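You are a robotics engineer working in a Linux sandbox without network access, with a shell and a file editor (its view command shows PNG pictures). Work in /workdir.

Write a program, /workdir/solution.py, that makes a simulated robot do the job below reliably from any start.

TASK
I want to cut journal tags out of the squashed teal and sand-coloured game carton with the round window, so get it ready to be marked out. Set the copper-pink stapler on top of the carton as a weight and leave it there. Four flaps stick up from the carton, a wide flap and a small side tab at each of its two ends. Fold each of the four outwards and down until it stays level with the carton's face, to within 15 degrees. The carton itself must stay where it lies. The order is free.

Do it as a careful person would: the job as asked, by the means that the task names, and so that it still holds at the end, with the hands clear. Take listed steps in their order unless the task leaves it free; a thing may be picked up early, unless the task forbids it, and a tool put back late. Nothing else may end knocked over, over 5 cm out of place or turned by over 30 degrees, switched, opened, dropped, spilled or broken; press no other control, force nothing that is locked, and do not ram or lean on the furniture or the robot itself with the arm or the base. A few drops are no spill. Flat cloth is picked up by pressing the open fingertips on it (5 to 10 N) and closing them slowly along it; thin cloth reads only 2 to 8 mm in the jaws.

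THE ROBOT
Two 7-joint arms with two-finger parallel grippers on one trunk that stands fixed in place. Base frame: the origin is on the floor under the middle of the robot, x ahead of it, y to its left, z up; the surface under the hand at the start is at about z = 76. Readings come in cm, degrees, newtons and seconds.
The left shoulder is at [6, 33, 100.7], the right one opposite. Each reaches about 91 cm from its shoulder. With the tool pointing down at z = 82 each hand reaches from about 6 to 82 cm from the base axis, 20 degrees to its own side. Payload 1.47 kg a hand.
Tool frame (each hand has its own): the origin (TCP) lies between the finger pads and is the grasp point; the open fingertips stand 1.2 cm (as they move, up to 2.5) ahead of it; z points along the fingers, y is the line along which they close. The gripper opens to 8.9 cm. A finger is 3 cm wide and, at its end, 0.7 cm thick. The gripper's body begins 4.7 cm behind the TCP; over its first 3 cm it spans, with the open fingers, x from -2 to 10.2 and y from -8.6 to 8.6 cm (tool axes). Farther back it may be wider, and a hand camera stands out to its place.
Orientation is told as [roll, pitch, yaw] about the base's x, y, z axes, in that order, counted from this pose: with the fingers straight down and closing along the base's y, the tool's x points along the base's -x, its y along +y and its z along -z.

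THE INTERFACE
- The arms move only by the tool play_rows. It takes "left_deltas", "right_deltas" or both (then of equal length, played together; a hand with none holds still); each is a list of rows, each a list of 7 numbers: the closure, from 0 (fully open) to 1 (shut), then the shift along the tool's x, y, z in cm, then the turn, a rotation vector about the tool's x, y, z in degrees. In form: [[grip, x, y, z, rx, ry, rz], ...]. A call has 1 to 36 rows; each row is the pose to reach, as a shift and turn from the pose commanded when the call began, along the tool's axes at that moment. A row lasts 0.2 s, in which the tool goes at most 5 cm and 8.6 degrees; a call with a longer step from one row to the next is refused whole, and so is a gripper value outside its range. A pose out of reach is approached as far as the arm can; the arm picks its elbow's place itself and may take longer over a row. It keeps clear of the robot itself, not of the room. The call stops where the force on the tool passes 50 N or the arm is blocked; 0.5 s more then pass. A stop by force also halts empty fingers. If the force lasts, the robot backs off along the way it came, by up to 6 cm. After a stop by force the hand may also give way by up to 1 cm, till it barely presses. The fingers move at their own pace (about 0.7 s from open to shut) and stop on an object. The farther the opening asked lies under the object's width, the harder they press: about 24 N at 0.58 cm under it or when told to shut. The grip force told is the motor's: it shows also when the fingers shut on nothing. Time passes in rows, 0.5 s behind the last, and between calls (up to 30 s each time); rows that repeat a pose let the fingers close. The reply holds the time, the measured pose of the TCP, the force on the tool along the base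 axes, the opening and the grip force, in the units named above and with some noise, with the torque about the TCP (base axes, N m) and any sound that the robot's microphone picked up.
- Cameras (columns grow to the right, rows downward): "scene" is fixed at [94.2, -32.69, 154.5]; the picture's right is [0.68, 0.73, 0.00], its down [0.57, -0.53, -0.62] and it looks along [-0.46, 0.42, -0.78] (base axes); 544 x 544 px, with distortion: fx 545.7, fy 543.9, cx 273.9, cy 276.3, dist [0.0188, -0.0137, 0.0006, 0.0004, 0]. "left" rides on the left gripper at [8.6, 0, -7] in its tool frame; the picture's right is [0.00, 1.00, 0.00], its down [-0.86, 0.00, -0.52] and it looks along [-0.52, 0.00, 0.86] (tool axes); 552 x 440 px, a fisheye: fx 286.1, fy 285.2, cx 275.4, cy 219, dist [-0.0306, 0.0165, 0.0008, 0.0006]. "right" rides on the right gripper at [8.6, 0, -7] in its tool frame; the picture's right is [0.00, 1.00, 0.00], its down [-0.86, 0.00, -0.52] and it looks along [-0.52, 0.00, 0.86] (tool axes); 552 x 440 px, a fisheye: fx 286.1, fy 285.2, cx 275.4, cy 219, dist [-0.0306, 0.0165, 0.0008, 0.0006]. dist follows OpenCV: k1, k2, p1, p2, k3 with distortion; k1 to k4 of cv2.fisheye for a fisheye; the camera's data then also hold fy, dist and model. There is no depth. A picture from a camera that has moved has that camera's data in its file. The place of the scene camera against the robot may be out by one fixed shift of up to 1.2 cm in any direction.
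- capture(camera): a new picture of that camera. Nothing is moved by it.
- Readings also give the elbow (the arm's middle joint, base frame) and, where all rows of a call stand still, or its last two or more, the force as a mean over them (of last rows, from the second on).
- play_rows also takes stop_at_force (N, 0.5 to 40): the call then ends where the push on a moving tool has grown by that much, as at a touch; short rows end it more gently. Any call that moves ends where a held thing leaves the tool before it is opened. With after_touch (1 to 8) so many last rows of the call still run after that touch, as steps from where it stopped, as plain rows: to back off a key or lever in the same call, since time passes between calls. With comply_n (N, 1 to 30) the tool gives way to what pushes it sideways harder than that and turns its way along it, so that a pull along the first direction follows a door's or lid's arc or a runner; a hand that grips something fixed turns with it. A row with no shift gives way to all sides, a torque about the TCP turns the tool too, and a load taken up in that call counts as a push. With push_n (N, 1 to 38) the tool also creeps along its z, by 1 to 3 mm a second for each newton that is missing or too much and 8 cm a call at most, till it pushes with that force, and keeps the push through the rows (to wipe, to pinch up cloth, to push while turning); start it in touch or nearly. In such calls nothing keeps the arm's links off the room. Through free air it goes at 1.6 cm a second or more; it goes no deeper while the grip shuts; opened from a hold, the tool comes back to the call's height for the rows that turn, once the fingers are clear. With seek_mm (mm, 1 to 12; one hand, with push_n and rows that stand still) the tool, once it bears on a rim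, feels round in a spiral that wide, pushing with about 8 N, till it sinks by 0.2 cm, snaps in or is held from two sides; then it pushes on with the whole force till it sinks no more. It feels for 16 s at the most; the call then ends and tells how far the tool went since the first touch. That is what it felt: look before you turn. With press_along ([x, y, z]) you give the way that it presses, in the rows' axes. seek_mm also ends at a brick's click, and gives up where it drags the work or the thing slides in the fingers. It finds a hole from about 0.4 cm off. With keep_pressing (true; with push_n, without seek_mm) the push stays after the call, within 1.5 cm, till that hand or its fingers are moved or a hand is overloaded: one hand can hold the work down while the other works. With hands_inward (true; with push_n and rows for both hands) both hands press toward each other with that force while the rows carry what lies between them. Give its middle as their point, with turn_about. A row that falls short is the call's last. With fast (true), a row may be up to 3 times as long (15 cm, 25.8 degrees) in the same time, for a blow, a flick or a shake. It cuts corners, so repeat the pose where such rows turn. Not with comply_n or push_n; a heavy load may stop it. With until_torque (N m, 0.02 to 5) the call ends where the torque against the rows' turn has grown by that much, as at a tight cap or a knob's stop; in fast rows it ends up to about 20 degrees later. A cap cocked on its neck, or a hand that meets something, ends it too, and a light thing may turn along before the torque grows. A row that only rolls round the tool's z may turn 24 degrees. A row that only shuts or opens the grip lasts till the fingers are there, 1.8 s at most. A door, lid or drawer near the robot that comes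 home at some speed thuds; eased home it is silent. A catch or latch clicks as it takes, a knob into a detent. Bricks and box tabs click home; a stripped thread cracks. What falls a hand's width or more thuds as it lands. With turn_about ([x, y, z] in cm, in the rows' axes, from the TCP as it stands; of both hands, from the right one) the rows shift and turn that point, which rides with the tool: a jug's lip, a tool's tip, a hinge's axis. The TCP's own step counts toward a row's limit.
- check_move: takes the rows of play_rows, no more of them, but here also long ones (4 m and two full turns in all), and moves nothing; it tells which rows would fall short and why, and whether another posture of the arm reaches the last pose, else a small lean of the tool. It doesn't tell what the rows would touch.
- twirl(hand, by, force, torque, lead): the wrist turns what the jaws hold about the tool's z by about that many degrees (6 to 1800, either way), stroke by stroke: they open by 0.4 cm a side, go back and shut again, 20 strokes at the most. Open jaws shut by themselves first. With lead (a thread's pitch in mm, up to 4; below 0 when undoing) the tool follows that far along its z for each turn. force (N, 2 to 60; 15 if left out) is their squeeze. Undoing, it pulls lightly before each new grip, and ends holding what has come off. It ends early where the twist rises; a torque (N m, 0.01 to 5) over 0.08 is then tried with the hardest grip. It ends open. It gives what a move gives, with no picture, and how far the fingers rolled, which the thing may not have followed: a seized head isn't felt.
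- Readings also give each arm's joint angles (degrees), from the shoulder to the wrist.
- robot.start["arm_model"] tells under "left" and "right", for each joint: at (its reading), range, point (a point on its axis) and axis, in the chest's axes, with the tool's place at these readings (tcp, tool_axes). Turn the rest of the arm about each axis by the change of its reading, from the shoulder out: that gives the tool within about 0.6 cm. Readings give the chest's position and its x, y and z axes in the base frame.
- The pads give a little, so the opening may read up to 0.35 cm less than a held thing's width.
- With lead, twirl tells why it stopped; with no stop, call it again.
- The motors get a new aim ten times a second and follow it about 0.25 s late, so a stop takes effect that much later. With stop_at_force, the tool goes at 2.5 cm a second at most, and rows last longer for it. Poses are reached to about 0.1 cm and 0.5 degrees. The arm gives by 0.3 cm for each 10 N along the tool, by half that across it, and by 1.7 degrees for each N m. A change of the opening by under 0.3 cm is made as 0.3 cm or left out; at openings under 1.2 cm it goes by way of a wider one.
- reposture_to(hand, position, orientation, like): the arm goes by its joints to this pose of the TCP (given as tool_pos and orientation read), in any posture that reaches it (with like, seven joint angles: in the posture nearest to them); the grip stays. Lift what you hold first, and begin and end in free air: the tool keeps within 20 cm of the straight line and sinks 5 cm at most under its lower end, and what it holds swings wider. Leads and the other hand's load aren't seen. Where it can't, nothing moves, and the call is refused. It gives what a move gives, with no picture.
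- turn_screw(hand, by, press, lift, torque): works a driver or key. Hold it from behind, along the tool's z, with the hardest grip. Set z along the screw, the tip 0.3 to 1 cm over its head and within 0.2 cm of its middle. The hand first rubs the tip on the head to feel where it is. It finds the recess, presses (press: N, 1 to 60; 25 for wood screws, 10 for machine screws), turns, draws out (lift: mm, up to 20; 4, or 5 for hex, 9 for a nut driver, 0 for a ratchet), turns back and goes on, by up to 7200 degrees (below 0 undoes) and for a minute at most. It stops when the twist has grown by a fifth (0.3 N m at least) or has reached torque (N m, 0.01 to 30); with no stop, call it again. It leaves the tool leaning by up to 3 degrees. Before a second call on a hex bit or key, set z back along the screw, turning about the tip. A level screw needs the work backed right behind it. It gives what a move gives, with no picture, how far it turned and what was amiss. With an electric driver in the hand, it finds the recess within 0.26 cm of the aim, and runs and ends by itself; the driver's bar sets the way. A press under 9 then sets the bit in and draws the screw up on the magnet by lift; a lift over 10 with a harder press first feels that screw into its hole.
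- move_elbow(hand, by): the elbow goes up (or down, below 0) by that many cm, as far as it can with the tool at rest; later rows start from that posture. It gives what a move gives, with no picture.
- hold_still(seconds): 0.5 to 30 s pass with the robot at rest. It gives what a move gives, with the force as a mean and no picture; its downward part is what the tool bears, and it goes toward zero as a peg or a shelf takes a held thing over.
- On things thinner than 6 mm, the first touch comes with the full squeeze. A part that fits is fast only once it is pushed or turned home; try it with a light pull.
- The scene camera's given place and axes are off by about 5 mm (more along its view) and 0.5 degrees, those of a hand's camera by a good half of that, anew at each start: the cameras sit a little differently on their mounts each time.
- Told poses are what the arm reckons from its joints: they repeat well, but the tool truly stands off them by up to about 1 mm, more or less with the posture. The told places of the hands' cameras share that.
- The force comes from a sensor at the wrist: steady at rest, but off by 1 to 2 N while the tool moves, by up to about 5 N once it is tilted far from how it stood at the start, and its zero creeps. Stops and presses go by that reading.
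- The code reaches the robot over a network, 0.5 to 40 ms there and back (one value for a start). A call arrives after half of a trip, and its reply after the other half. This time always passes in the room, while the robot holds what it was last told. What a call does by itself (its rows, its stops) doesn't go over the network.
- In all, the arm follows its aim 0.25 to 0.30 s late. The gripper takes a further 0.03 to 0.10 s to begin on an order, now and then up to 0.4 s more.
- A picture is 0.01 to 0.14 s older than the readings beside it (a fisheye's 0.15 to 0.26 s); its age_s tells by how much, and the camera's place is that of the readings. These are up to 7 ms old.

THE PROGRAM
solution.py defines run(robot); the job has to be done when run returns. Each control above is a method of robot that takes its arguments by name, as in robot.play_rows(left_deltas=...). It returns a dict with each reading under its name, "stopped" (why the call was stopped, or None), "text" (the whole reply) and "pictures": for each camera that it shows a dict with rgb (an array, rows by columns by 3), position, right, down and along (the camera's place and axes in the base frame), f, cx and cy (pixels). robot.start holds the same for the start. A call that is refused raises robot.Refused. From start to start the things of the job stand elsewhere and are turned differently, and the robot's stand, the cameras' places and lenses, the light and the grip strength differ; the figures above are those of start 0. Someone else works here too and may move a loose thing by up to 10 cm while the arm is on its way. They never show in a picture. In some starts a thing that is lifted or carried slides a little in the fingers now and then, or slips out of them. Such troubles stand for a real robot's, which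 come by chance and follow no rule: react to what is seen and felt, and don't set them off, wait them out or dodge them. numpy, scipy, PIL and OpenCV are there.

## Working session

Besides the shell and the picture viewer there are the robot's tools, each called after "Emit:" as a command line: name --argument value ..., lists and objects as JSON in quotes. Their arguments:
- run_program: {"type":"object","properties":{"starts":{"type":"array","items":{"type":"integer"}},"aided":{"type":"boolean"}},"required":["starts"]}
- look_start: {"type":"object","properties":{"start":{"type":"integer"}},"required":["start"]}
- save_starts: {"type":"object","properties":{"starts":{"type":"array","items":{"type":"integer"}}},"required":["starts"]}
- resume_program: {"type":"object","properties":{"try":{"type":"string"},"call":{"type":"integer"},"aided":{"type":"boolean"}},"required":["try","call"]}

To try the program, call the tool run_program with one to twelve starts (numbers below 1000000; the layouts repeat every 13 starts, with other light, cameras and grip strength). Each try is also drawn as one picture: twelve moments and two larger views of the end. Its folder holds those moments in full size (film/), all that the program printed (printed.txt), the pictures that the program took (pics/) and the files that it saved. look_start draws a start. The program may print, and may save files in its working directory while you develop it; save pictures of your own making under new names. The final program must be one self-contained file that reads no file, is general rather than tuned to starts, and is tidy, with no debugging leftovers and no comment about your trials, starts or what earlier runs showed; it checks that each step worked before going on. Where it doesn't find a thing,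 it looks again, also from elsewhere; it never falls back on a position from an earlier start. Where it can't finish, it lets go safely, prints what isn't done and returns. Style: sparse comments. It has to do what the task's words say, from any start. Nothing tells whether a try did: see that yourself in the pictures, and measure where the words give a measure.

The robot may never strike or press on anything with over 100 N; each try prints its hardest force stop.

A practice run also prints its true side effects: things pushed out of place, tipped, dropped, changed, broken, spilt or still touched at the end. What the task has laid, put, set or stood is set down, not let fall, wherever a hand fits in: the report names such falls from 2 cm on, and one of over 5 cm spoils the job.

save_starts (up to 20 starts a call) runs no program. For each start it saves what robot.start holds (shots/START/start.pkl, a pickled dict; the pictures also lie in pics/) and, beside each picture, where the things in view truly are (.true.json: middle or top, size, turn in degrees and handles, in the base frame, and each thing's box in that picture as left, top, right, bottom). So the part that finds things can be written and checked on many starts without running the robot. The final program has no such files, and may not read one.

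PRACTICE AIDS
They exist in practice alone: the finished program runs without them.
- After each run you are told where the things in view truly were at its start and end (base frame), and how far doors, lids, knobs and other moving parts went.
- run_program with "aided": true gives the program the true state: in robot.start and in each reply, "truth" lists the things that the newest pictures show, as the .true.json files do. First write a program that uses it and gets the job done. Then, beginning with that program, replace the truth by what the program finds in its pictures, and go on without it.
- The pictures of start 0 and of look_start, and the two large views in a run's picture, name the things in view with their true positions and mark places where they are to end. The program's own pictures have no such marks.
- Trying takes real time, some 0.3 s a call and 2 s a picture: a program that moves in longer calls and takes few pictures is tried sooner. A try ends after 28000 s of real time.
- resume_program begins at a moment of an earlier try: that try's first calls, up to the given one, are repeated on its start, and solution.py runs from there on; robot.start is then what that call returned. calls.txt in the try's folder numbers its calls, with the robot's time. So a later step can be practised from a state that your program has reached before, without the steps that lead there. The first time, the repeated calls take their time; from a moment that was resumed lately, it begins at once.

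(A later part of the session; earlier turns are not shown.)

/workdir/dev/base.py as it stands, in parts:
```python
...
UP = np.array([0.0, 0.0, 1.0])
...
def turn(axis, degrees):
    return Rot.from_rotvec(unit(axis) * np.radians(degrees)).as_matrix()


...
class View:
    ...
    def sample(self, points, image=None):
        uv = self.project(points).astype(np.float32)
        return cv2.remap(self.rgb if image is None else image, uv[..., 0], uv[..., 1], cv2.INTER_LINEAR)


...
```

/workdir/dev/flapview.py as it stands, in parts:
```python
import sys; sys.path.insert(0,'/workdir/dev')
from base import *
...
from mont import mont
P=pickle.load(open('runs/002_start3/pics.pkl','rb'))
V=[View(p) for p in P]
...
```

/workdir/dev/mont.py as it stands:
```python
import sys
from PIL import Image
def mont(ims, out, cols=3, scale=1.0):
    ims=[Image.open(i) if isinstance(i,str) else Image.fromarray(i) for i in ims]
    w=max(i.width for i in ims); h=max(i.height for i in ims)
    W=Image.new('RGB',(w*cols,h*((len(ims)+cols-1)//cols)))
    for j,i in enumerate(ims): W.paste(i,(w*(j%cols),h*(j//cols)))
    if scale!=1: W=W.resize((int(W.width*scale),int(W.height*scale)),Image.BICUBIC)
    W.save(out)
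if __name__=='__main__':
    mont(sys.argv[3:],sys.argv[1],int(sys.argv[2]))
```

Emit:
run_program --starts '[0]' --aided true

```text
start 0: the program ran to its end; ended at 94 s after 52 calls; force stops 0; side effects: none; picture: runs/005_start0/film.png
truly, at the start (base frame, cm): rose-gold stapler middle [47.4, 19.2, 77.4], turned 179.0 degrees; flattened game carton middle [72.4, -1.2, 77.0], turned -90.0 degrees; barcode flap of the game carton middle [60.4, 0.4, 80.7], turned to 70.0 degrees (shut -5.0, open 150.0); blue side tab of the game carton middle [62.7, -8.4, 78.6], turned to 70.0 degrees (shut -5.0, open 150.0); top flap of the game carton middle [83.1, 2.1, 81.4], turned to 70.0 degrees (shut -5.0, open 150.0); sand side tab of the game carton middle [83.6, -6.6, 78.6], turned to 70.0 degrees (shut -5.0, open 150.0); stapler arm middle [46.6, 19.2, 80.7], turned to -0.0 degrees (shut 0.0, open 7.0); staple magazine middle [47.4, 19.2, 78.6], turned to -0.0 degrees (shut 0.0, open 4.0); cap of the glue pen middle [68.5, -31.9, 87.1], turned -116.0 degrees; blank manila tag middle [61.0, 20.0, 76.0], turned -84.0 degrees; cream hang card with a checked header middle [62.7, -20.5, 76.2], turned -85.0 degrees; plain white card middle [65.3, -19.3, 76.0], turned -97.0 degrees; long white offcut middle [62.4, 8.6, 76.0], turned -89.0 degrees; glue pen middle [68.6, -31.8, 81.8], turned -116.0 degrees; windmill postage stamp middle [70.3, -17.3, 76.3], turned -86.0 degrees; plum-headed sticker card sealed in its sleeve middle [72.4, -17.3, 76.1], turned -132.0 degrees
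truly, at the end (base frame, cm): rose-gold stapler middle [47.4, 19.2, 77.4], turned 179.0 degrees; flattened game carton middle [72.6, -1.5, 77.0], turned -89.0 degrees; barcode flap of the game carton middle [59.0, -0.2, 77.5], turned to 5.2 degrees (shut -5.0, open 150.0); blue side tab of the game carton middle [61.9, -8.5, 77.2], turned to 3.5 degrees (shut -5.0, open 150.0); top flap of the game carton middle [86.0, 2.1, 78.2], turned to -0.0 degrees (shut -5.0, open 150.0); sand side tab of the game carton middle [84.8, -6.1, 77.3], turned to 2.0 degrees (shut -5.0, open 150.0); stapler arm middle [46.6, 19.2, 80.7], turned to -0.0 degrees (shut 0.0, open 7.0); staple magazine middle [47.4, 19.2, 78.6], turned to -0.0 degrees (shut 0.0, open 4.0); cap of the glue pen middle [68.5, -31.9, 87.1], turned -116.0 degrees; glue pen middle [68.6, -31.8, 81.8], turned -116.0 degrees; blank manila tag middle [61.0, 20.0, 76.0], turned -84.0 degrees; brown kraft card middle [66.0, -38.9, 76.0], turned -56.0 degrees; cream hang card with a checked header middle [62.7, -20.5, 76.2], turned -85.0 degrees; aged tan card middle [68.9, -31.5, 76.1], turned -135.0 degrees; strip of white gauze middle [54.5, -63.0, 76.1], its own corners [[52.3, -56.0, 76.1], [53.1, -70.5, 76.0], [56.7, -70.3, 76.0], [55.7, -55.6, 76.2]], 96% lying open; plain white card middle [65.3, -19.3, 76.0], turned -97.0 degrees
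truly, parts that move: barcode flap of the game carton turns from -5 (shut) to 150 (open) degrees: 70 at the start, 5.2 to 70 on the way, 5.2 at the end; blue side tab of the game carton turns from -5 (shut) to 150 (open) degrees: 70 at the start, 3.5 to 70 on the way, 3.5 at the end; top flap of the game carton turns from -5 (shut) to 150 (open) degrees: 70 at the start, 0 to 70 on the way, -0 at the end; sand side tab of the game carton turns from -5 (shut) to 150 (open) degrees: 70 at the start, 2 to 70 on the way, 2 at the end; stapler arm turns from 0 (shut) to 7 (open) degrees: -0 at the start, -0 to -0 on the way, -0 at the end; staple magazine turns from 0 (shut) to 4 (open) degrees: -0 at the start, -0 to -0 on the way, -0 at the end
4, 82.17] F [0.4, 0.3, 0.0] q [5.3, 69.9, 14.2, 70.0] c [72.6, -1.5, 77.0] -89.0 0 s [47.4, 19.2, 77.4] 179.0 0 
     err [-0.02 -0.01  0.01] [ 17.4  68.    2.7  53.4 -13.8  17.1  39.7]
top 7 t 56.3 p [86.13, 5.54, 81.13] F [-0.1, 0.2, 0.2] q [5.3, 69.9, 0.1, 70.0] c [72.6, -1.5, 77.0] -89.0 0 s [47.4, 19.2, 77.4] 179.0 0 
     err [ 0.   -0.02 -0.04] [ 17.7  70.2   2.1  51.3 -13.9  16.8  39.8]
top done t 57.8 p [86.11, 5.55, 83.94] F [0.2, 0.0, 0.2] q [5.3, 69.9, 0.1, 70.0] c [72.6, -1.5, 77.0] -89.0 0 s [47.4, 19.2, 77.4] 179.0 0 
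swing [ 27.   4.  -2. 113. -11.  45.  31.] 0.0 [ 33.2   3.7  -9.  113.3 -10.4  45.2  30.4] [ 58.02 -12.03 100.03] 68.5 None
blue lead t 70.7 p [65.66, -9.65, 81.82] F [0.0, -0.2, 0.3] q [5.3, 69.9, 0.1, 70.0] c [72.6, -1.5, 77.0] -89.0 0 s [47.4, 19.2, 77.4] 179.0 0 
blue 50 t 72.9 p [63.13, -10.06, 81.38] F [0.1, 0.0, 0.3] q [5.3, 51.3, 0.1, 70.0] c [72.6, -1.5, 77.0] -89.0 0 s [47.4, 19.2, 77.4] 179.0 0 
     err [-0.02 -0.03 -0.04] [ 24.3  30.   -3.  107.7   7.4  27.7   5.4]
blue 20 t 74.5 p [62.4, -9.86, 80.54] F [0.0, 0.0, 0.3] q [5.3, 22.5, 0.1, 69.9] c [72.6, -1.5, 77.0] -90.0 0 s [47.4, 19.2, 77.4] 179.0 0 
     err [-0.02 -0.03  0.04] [ 24.5  29.9  -2.6 109.9   7.8  25.2   5.4]
blue 3 t 76.1 p [62.21, -9.57, 79.8] F [0.0, 0.0, 0.3] q [5.2, 3.5, 0.0, 69.9] c [72.6, -1.5, 77.0] -90.0 0 s [47.4, 19.2, 77.4] 179.0 0 
     err [-0.03  0.07 -0.07] [ 25.1  30.8  -2.8 109.7   7.5  25.    6. ]
blue done t 77.0 p [62.5, -10.62, 82.64] F [-0.2, 0.0, 0.2] q [5.2, 3.5, 0.0, 69.9] c [72.6, -1.5, 77.0] -90.0 0 s [47.4, 19.2, 77.4] 179.0 0 
sand lead t 81.3 p [79.79, -8.62, 81.88] F [0.1, -0.4, -0.2] q [5.2, 3.5, 0.0, 69.9] c [72.6, -1.5, 77.0] -90.0 0 s [47.4, 19.2, 77.4] 179.0 0 
sand 50 t 84.3 p [84.36, -7.69, 81.44] F [-0.2, -0.4, 0.2] q [5.2, 3.5, 0.0, 45.7] c [72.6, -1.5, 77.0] -90.0 0 s [47.4, 19.2, 77.4] 179.0 0 
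     err [-0.04 -0.   -0.05] [18.5 62.5 -0.4 65.2  8.1 10.6  3.8]
sand 20 t 85.9 p [85.0, -7.25, 80.56] F [-0.1, -0.3, 0.2] q [5.2, 3.5, -0.0, 18.3] c [72.6, -1.5, 77.0] -89.0 0 s [47.4, 19.2, 77.4] 179.0 0 
     err [ 0.02  0.01 -0.05] [18.8 65.6 -0.8 60.9  7.9 11.8  4.4]
sand 3 t 87.5 p [85.06, -7.06, 80.05] F [-0.1, -0.3, 0.3] q [5.2, 3.5, -0.0, 2.0] c [72.6, -1.5, 77.0] -89.0 0 s [47.4, 19.2, 77.4] 179.0 0 
     err [-0.01 -0.03  0.04] [18.7 66.4 -0.5 60.5  8.  10.9  4.3]
sand done t 88.6 p [85.27, -8.08, 82.92] F [-0.3, -0.2, 0.2] q [5.2, 3.5, -0.0, 2.0] c [72.6, -1.5, 77.0] -89.0 0 s [47.4, 19.2, 77.4] 179.0 0
```

```bash
cd /workdir; grep -v err runs/005_start0/printed.txt | head -19 | cut -c1-170; python3 - <<'EOF'
import sys; sys.path.insert(0,'dev')
import pickle, cv2
from mont import mont
P=pickle.load(open('runs/005_start0/pics.pkl','rb'))
print([p['tag'] for p in P])
mont([P[i]['rgb'] for i in (0,2,4,5,7,9)],'v/m.png',3)
EOF
```

```text
swing [ 18.   7.  11. 109. -15.  47.  37.] 0.0 [ 18.8   7.2  10.3 108.8 -14.8  47.2  37.1] [ 58.02   7.95 100.  ] 6.5 None
(73, 5) [73.01  5.06 77.78]
touch t 12.0 p [73.59, 4.55, 80.57] F [0.2, -0.3, 0.7] q [70.0, 70.0, 70.0, 70.0] c [72.5, -1.2, 77.1] -90.0 2 s [47.4, 19.2, 77.4] 179.0 0 stopped in row 13 (left hand):
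(73, -2) [73.08 -2.02 77.91]
touch t 17.8 p [73.67, -2.51, 80.7] F [-0.1, 0.2, 0.7] q [70.0, 70.0, 70.0, 70.0] c [72.4, -1.2, 77.0] -90.0 0 s [47.4, 19.2, 77.4] 179.0 0 stopped in row 13 (left hand):
(64.5, 5) [64.5   5.09 77.06]
touch t 25.7 p [65.08, 4.59, 79.85] F [0.0, 0.2, 0.6] q [70.0, 70.0, 70.0, 70.0] c [72.6, -0.9, 78.3] -89.0 20 s [47.4, 19.2, 77.4] 179.0 0 stopped in row 19 (left hand):
(77, 5) [76.98  4.89 77.84]
touch t 32.4 p [77.57, 4.39, 80.63] F [0.3, -0.1, 1.1] q [69.9, 70.0, 70.0, 70.0] c [72.6, -1.5, 77.0] -89.0 0 s [47.4, 19.2, 77.4] 179.0 0 stopped in row 11 (left hand):
bar lead t 36.7 p [63.34, -0.33, 85.01] F [-0.2, 0.2, 0.4] q [69.9, 70.0, 70.0, 70.0] c [72.6, -1.5, 77.0] -89.0 0 s [47.4, 19.2, 77.4] 179.0 0 
bar 50 t 39.2 p [60.1, -0.75, 84.31] F [0.2, 0.1, 0.1] q [61.0, 70.0, 70.0, 70.0] c [72.6, -1.5, 77.0] -89.0 0 s [47.4, 19.2, 77.4] 179.0 0 
bar 20 t 41.4 p [58.68, -1.02, 82.26] F [-0.1, 0.1, 0.2] q [31.0, 70.0, 69.9, 70.0] c [72.6, -1.5, 77.0] -89.0 0 s [47.4, 19.2, 77.4] 179.0 0 
bar -5 t 43.4 p [58.39, -0.92, 80.03] F [0.1, -0.2, 0.3] q [5.4, 70.0, 69.9, 70.0] c [72.6, -1.5, 77.0] -89.0 0 s [47.4, 19.2, 77.4] 179.0 0 
bar done t 44.3 p [58.4, -0.91, 83.09] F [-0.1, 0.0, 0.2] q [5.4, 70.0, 69.9, 70.0] c [72.6, -1.5, 77.0] -89.0 0 s [47.4, 19.2, 77.4] 179.0 0 
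top lead t 49.1 p [79.05, 5.05, 84.76] F [0.0, -0.1, 0.2] q [5.4, 70.0, 69.9, 70.0] c [72.6, -1.5, 77.0] -89.0 0 s [47.4, 19.2, 77.4] 179.0 0 
top 50 t 52.5 p [84.52, 5.48, 84.12] F [0.2, 0.1, 0.1] q [5.3, 70.0, 39.8, 70.0] c [72.6, -1.5, 77.0] -89.0 0 s [47.4, 19.2, 77.4] 179.0 0 
top 20 t 54.7 p [85.87, 5.54, 82.17] F [0.4, 0.3, 0.0] q [5.3, 69.9, 14.2, 70.0] c [72.6, -1.5, 77.0] -89.0 0 s [47.4, 19.2, 77.4] 179.0 0 
top 7 t 56.3 p [86.13, 5.54, 81.13] F [-0.1, 0.2, 0.2] q [5.3, 69.9, 0.1, 70.0] c [72.6, -1.5, 77.0] -89.0 0 s [47.4, 19.2, 77.4] 179.0 0 
top done t 57.8 p [86.11, 5.55, 83.94] F [0.2, 0.0, 0.2] q [5.3, 69.9, 0.1, 70.0] c [72.6, -1.5, 77.0] -89.0 0 s [47.4, 19.2, 77.4] 179.0 0 
['pre', 'bar', 'bar hi', 'top', 'top hi', 'pre', 'blue', 'blue hi', 'sand', 'sand hi', 'end']
```

View /workdir/v/m.png

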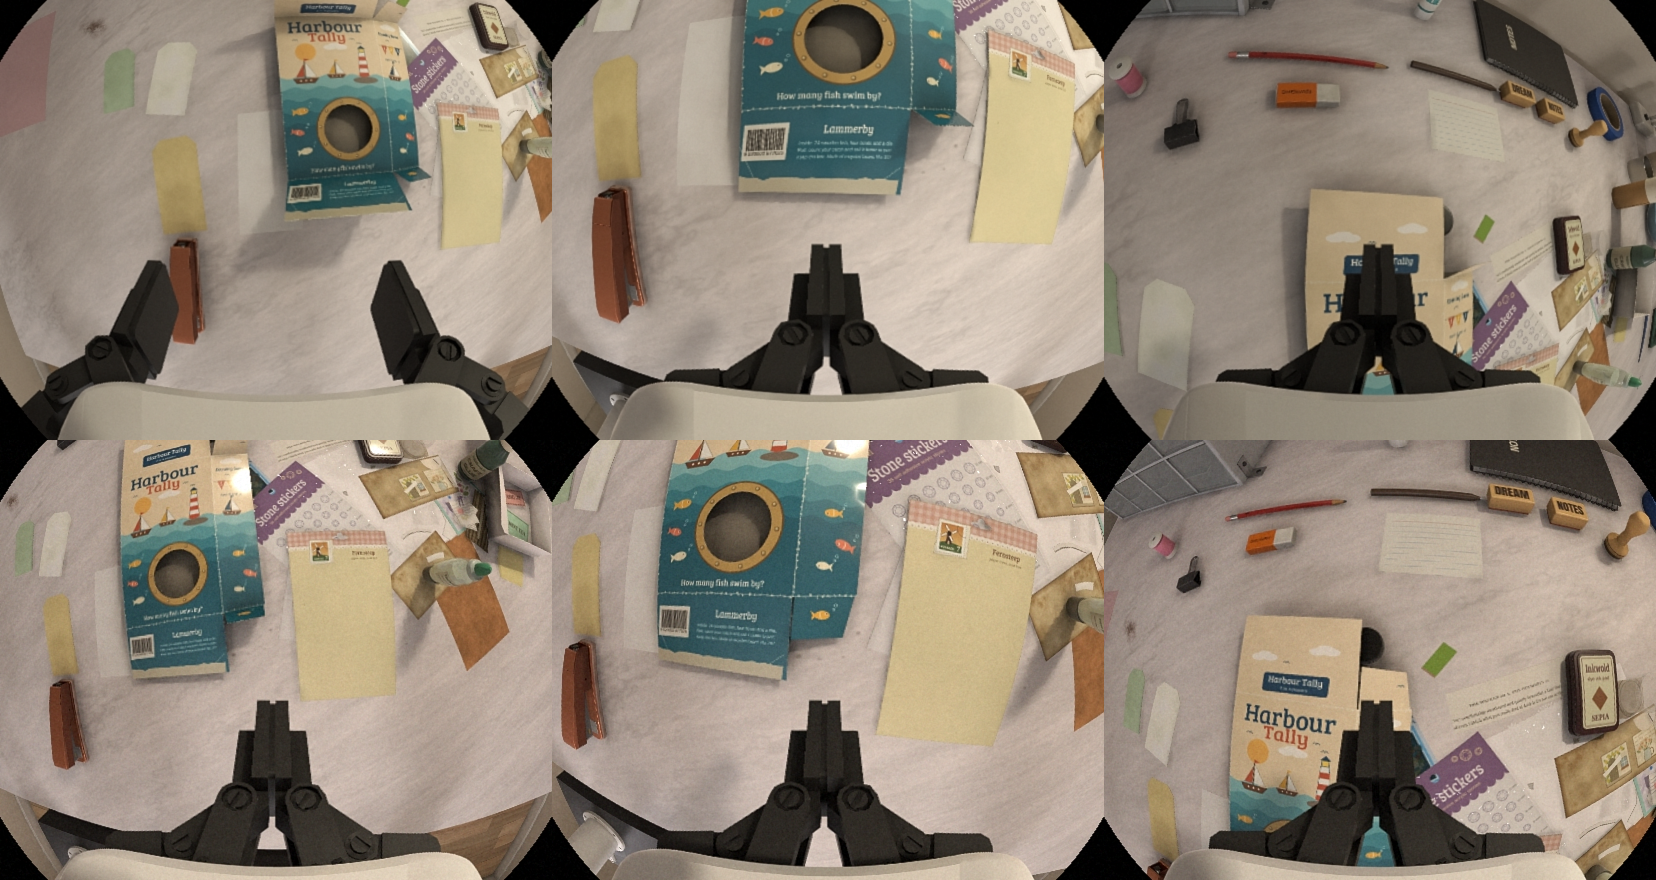

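```bash
cd /workdir
cat > dev/meas.py <<'EOF'
import sys; sys.path.insert(0,'/workdir/dev')
from base import *
import pickle
from mont import mont
P=pickle.load(open('runs/002_start3/pics.pkl','rb'))
V=[View(p) for p in P]
res=0.02
O=np.array([67.2,1.2,77.9]); R=turn(UP,4.6)
U,W=np.meshgrid(np.arange(-11,11,res),np.arange(-11,7,res),indexing='ij')
h=np.minimum(0,(W+6.2)*np.tan(np.radians(20)))
G=np.stack([U,W,h],-1)@R.T+O
ims=[]
for i in [1,12]:
    im=V[i].sample(G).copy()
    for x in range(-10,11,2):
        y=int((x+11)/res); im[y,::4]=(255,0,255); cv2.putText(im,str(x),(2,y-2),0,0.45,(255,0,0))
    for x in range(-10,7,2):
        y=int((x+11)/res); im[::4,y]=(255,0,255); cv2.putText(im,str(x),(y+2,12),0,0.45,(255,0,0))
    ims.append(im)
mont(ims,'v/m.png',2)
P=pickle.load(open('runs/004_start7/pics.pkl','rb'))
V=[View(p) for p in P]
O=np.array([39.5,13,76.0]); R=turn(UP,133); res=0.025
ims=[]
for i,side in [(3,-1.4),(4,1.4),(2,-1.4),(5,1.4)]:
    Z,U=np.meshgrid(np.arange(8,-1,-res),np.arange(-9,9,res),indexing='ij')
    im=V[i].sample(np.stack([U,U*0+side,Z],-1)@R.T+O).copy()
    for x in range(0,8): y=int((8-x)/res); im[y,::4]=(0,255,255); cv2.putText(im,str(x),(2,y-2),0,0.45,(255,0,0))
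    for x in range(-8,9): y=int((x+9)/res); im[::4,y]=(0,255,255); cv2.putText(im,str(x),(y+2,12),0,0.45,(255,0,0))
    ims.append(im)
mont(ims,'v/m2.png',2)
EOF
python3 dev/meas.py
```

```text
(no output)
```

View /workdir/v/m.png

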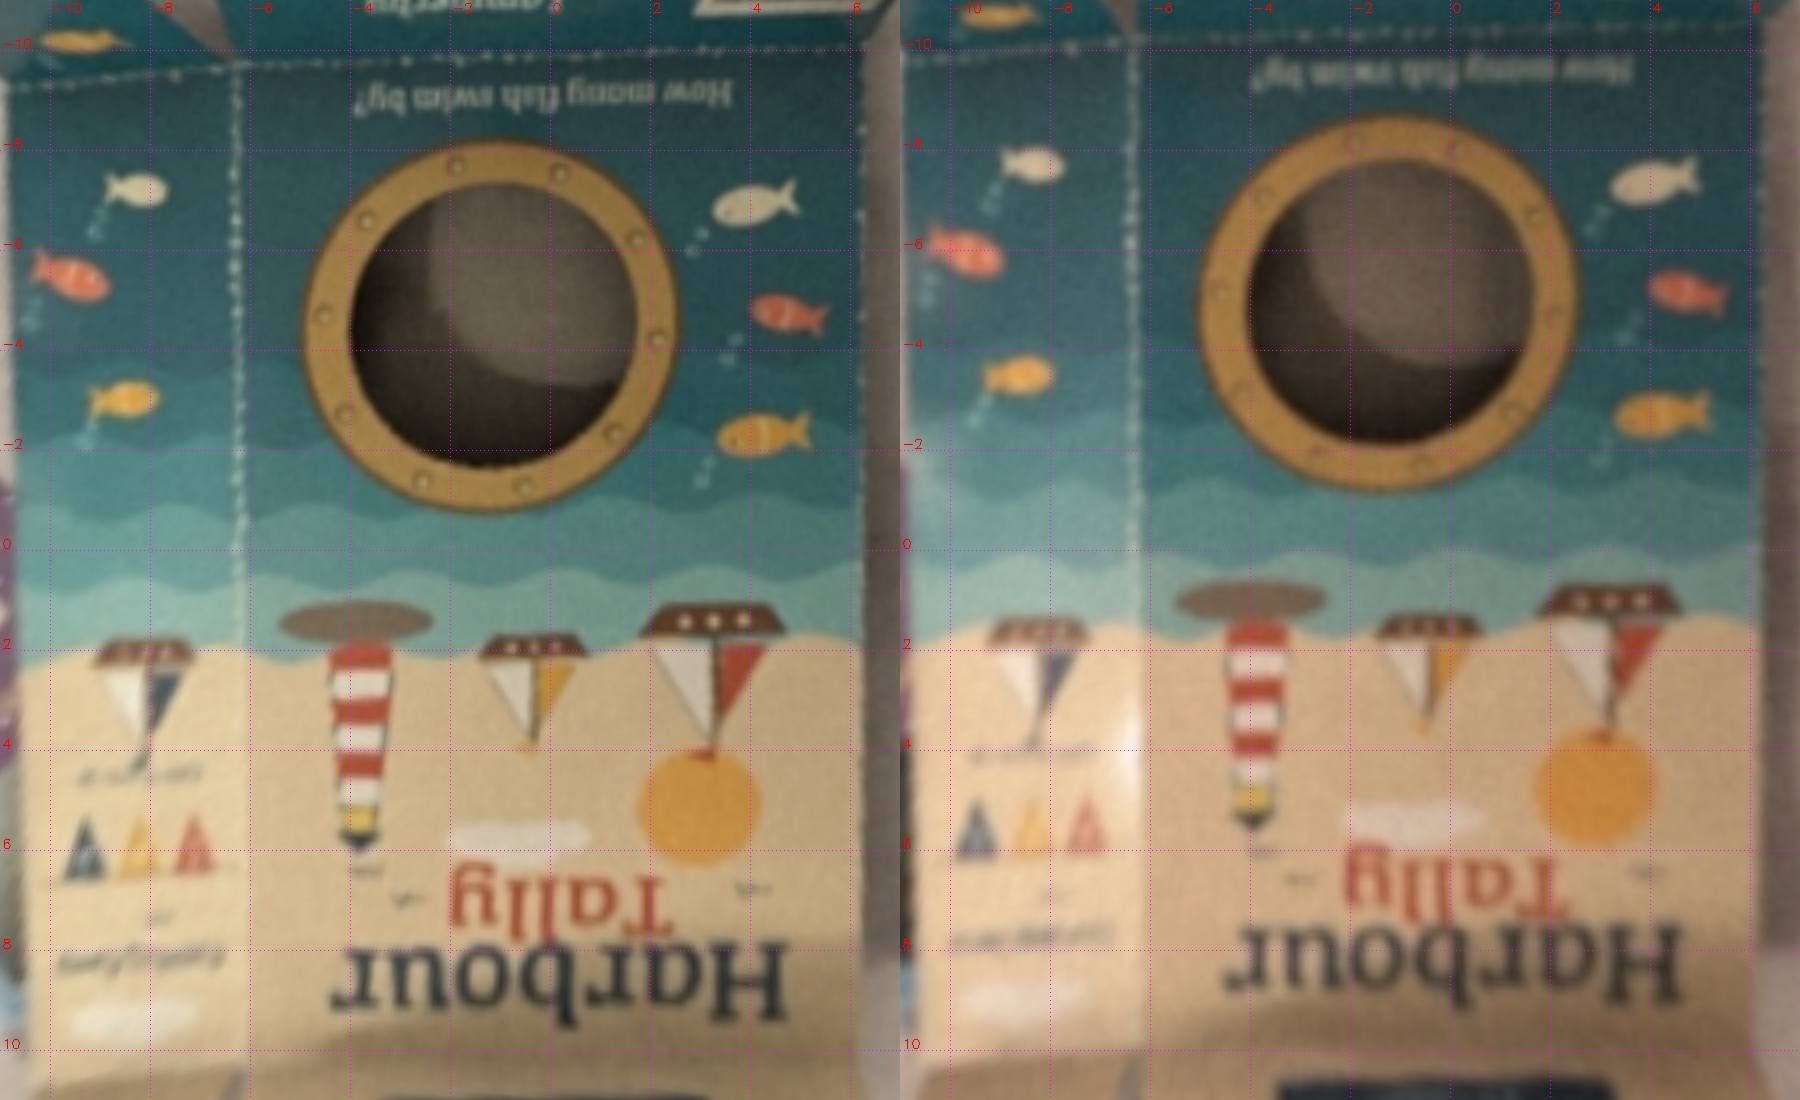

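View /workdir/v/m2.png

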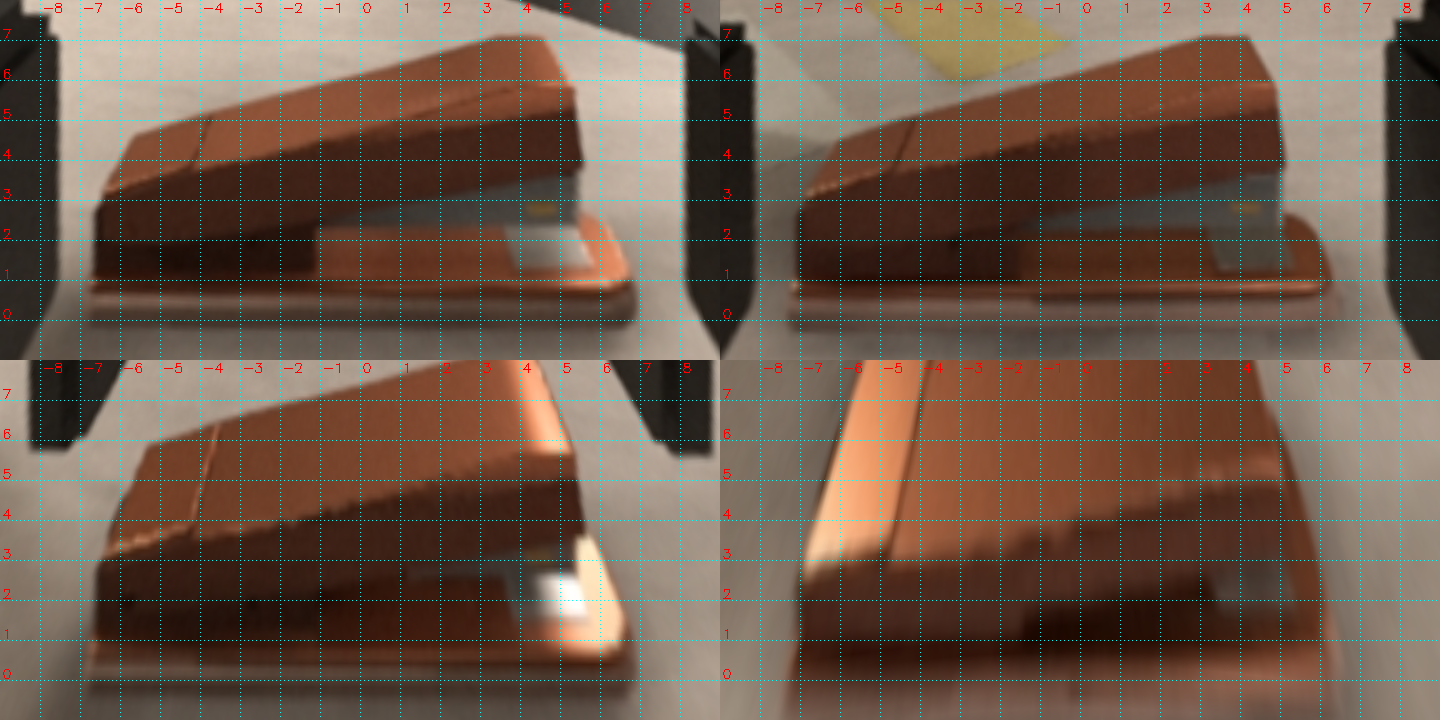

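Emit:
save_starts --starts '[13,14,15,16,17,18,19,20,21,22,23,24,25,26,27,28,29,30,31,32]'

```text
shots/13: start.pkl, pics/000_scene.true.json, pics/000_right.true.json, pics/000_left.true.json
shots/14: start.pkl, pics/000_scene.true.json, pics/000_right.true.json, pics/000_left.true.json
shots/15: start.pkl, pics/000_scene.true.json, pics/000_right.true.json, pics/000_left.true.json
shots/16: start.pkl, pics/000_scene.true.json, pics/000_right.true.json, pics/000_left.true.json
shots/17: start.pkl, pics/000_scene.true.json, pics/000_right.true.json, pics/000_left.true.json
shots/18: start.pkl, pics/000_scene.true.json, pics/000_right.true.json, pics/000_left.true.json
shots/19: start.pkl, pics/000_scene.true.json, pics/000_right.true.json, pics/000_left.true.json
shots/20: start.pkl, pics/000_scene.true.json, pics/000_right.true.json, pics/000_left.true.json
shots/21: start.pkl, pics/000_scene.true.json, pics/000_right.true.json, pics/000_left.true.json
shots/22: start.pkl, pics/000_scene.true.json, pics/000_right.true.json, pics/000_left.true.json
shots/23: start.pkl, pics/000_scene.true.json, pics/000_right.true.json, pics/000_left.true.json
shots/24: start.pkl, pics/000_scene.true.json, pics/000_right.true.json, pics/000_left.true.json
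shots/25: start.pkl, pics/000_scene.true.json, pics/000_right.true.json, pics/000_left.true.json
shots/26: start.pkl, pics/000_scene.true.json, pics/000_right.true.json, pics/000_left.true.json
shots/27: start.pkl, pics/000_scene.true.json, pics/000_right.true.json, pics/000_left.true.json
shots/28: start.pkl, pics/000_scene.true.json, pics/000_right.true.json, pics/000_left.true.json
shots/29: start.pkl, pics/000_scene.true.json, pics/000_right.true.json, pics/000_left.true.json
shots/30: start.pkl, pics/000_scene.true.json, pics/000_right.true.json, pics/000_left.true.json
shots/31: start.pkl, pics/000_scene.true.json, pics/000_right.true.json, pics/000_left.true.json
shots/32: start.pkl, pics/000_scene.true.json, pics/000_right.true.json, pics/000_left.true.json
```

Emit:
save_starts --starts '[33,34,35,36,37,38,39,40,41,42,43,44,45,46,47,48,49,50,51,52]'

```text
shots/33: start.pkl, pics/000_scene.true.json, pics/000_right.true.json, pics/000_left.true.json
shots/34: start.pkl, pics/000_scene.true.json, pics/000_right.true.json, pics/000_left.true.json
shots/35: start.pkl, pics/000_scene.true.json, pics/000_right.true.json, pics/000_left.true.json
shots/36: start.pkl, pics/000_scene.true.json, pics/000_right.true.json, pics/000_left.true.json
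shots/37: start.pkl, pics/000_scene.true.json, pics/000_right.true.json, pics/000_left.true.json
shots/38: start.pkl, pics/000_scene.true.json, pics/000_right.true.json, pics/000_left.true.json
shots/39: start.pkl, pics/000_scene.true.json, pics/000_right.true.json, pics/000_left.true.json
shots/40: start.pkl, pics/000_scene.true.json, pics/000_right.true.json, pics/000_left.true.json
shots/41: start.pkl, pics/000_scene.true.json, pics/000_right.true.json, pics/000_left.true.json
shots/42: start.pkl, pics/000_scene.true.json, pics/000_right.true.json, pics/000_left.true.json
shots/43: start.pkl, pics/000_scene.true.json, pics/000_right.true.json, pics/000_left.true.json
shots/44: start.pkl, pics/000_scene.true.json, pics/000_right.true.json, pics/000_left.true.json
shots/45: start.pkl, pics/000_scene.true.json, pics/000_right.true.json, pics/000_left.true.json
shots/46: start.pkl, pics/000_scene.true.json, pics/000_right.true.json, pics/000_left.true.json
shots/47: start.pkl, pics/000_scene.true.json, pics/000_right.true.json, pics/000_left.true.json
shots/48: start.pkl, pics/000_scene.true.json, pics/000_right.true.json, pics/000_left.true.json
shots/49: start.pkl, pics/000_scene.true.json, pics/000_right.true.json, pics/000_left.true.json
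shots/50: start.pkl, pics/000_scene.true.json, pics/000_right.true.json, pics/000_left.true.json
shots/51: start.pkl, pics/000_scene.true.json, pics/000_right.true.json, pics/000_left.true.json
shots/52: start.pkl, pics/000_scene.true.json, pics/000_right.true.json, pics/000_left.true.json
```

```bash
cd /workdir
cat > dev/col.py <<'EOF'
import sys; sys.path.insert(0,'/workdir/dev')
from base import *
import pickle, json
from mont import mont
ims=[]
for i in range(13,53):
    s=pickle.load(open(f'shots/{i}/start.pkl','rb'))
    T={t['name']:t for c in ['scene','left','right'] for t in json.load(open(f'shots/{i}/pics/000_{c}.true.json'))['things']}
    ims.append(cv2.resize(s['pictures']['scene']['rgb'],(204,204),interpolation=cv2.INTER_AREA))
    print(i,T['flattened game carton']['centre'][:2],T['flattened game carton']['yaw'],T['rose-gold stapler']['centre'][:2],T['rose-gold stapler']['yaw'],round(s['pictures']['left']['f']),end=' | ' if i%2 else '\n')
mont(ims,'v/m.png',8)
EOF
python3 dev/col.py
```

```text
13 [72.4, -1.2] -90.0 [47.4, 19.2] 179.0 286 | 14 [72.4, -1.2] -90.0 [47.0, -5.4] 171.0 286
15 [67.4, -6.2] -90.0 [25.6, 10.8] 61.0 286 | 16 [67.4, -1.2] -90.0 [35.7, 11.6] 155.0 286
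17 [67.4, 3.8] -90.0 [40.2, 21.8] -65.0 286 | 18 [67.4, -1.2] -90.0 [38.1, 0.4] 26.0 286
19 [67.4, -1.2] -90.0 [35.6, -7.7] 79.0 286 | 20 [67.4, -1.2] -90.0 [39.5, 13.0] 133.0 286
21 [72.4, -1.2] -90.0 [40.7, 7.7] 29.0 286 | 22 [67.4, -1.2] -90.0 [30.5, -2.0] 79.0 286
23 [67.4, -1.2] -90.0 [28.3, 12.9] -109.0 286 | 24 [72.4, -1.2] -90.0 [40.1, -9.9] 158.0 286
25 [67.4, -1.2] -90.0 [24.9, -6.7] -114.0 286 | 26 [72.4, -1.2] -90.0 [47.4, 19.2] 179.0 286
27 [72.4, -1.2] -90.0 [47.0, -5.4] 171.0 286 | 28 [67.4, -6.2] -90.0 [25.6, 10.8] 61.0 286
29 [67.4, -1.2] -90.0 [35.7, 11.5] 155.0 286 | 30 [67.4, 3.8] -90.0 [40.2, 21.8] -65.0 286
31 [67.4, -1.2] -90.0 [38.1, 0.4] 26.0 286 | 32 [67.4, -1.2] -90.0 [35.6, -7.7] 79.0 286
33 [67.4, -1.2] -90.0 [39.5, 13.0] 133.0 286 | 34 [72.4, -1.2] -90.0 [40.7, 7.7] 29.0 286
35 [67.4, -1.2] -90.0 [30.5, -2.0] 79.0 286 | 36 [67.4, -1.2] -90.0 [28.3, 12.9] -109.0 286
37 [72.4, -1.2] -90.0 [40.1, -9.9] 158.0 286 | 38 [67.4, -1.2] -90.0 [24.9, -6.7] -114.0 286
39 [72.4, -1.2] -90.0 [47.4, 19.2] 179.0 286 | 40 [72.4, -1.2] -90.0 [47.0, -5.4] 171.0 286
41 [67.4, -6.2] -90.0 [25.6, 10.8] 61.0 286 | 42 [67.4, -1.2] -90.0 [35.7, 11.5] 155.0 286
43 [67.4, 3.8] -90.0 [40.2, 21.8] -65.0 286 | 44 [67.4, -1.2] -90.0 [38.1, 0.4] 26.0 286
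45 [67.4, -1.2] -90.0 [35.6, -7.7] 79.0 286 | 46 [67.4, -1.2] -90.0 [39.5, 13.0] 133.0 286
47 [72.4, -1.2] -90.0 [40.7, 7.7] 29.0 286 | 48 [67.4, -1.2] -90.0 [30.5, -2.0] 79.0 286
49 [67.4, -1.2] -90.0 [28.3, 12.9] -109.0 286 | 50 [72.4, -1.2] -90.0 [40.1, -9.9] 158.0 286
51 [67.4, -1.2] -90.0 [24.9, -6.7] -114.0 286 | 52 [72.4, -1.2] -90.0 [47.4, 19.2] 179.0 286
```

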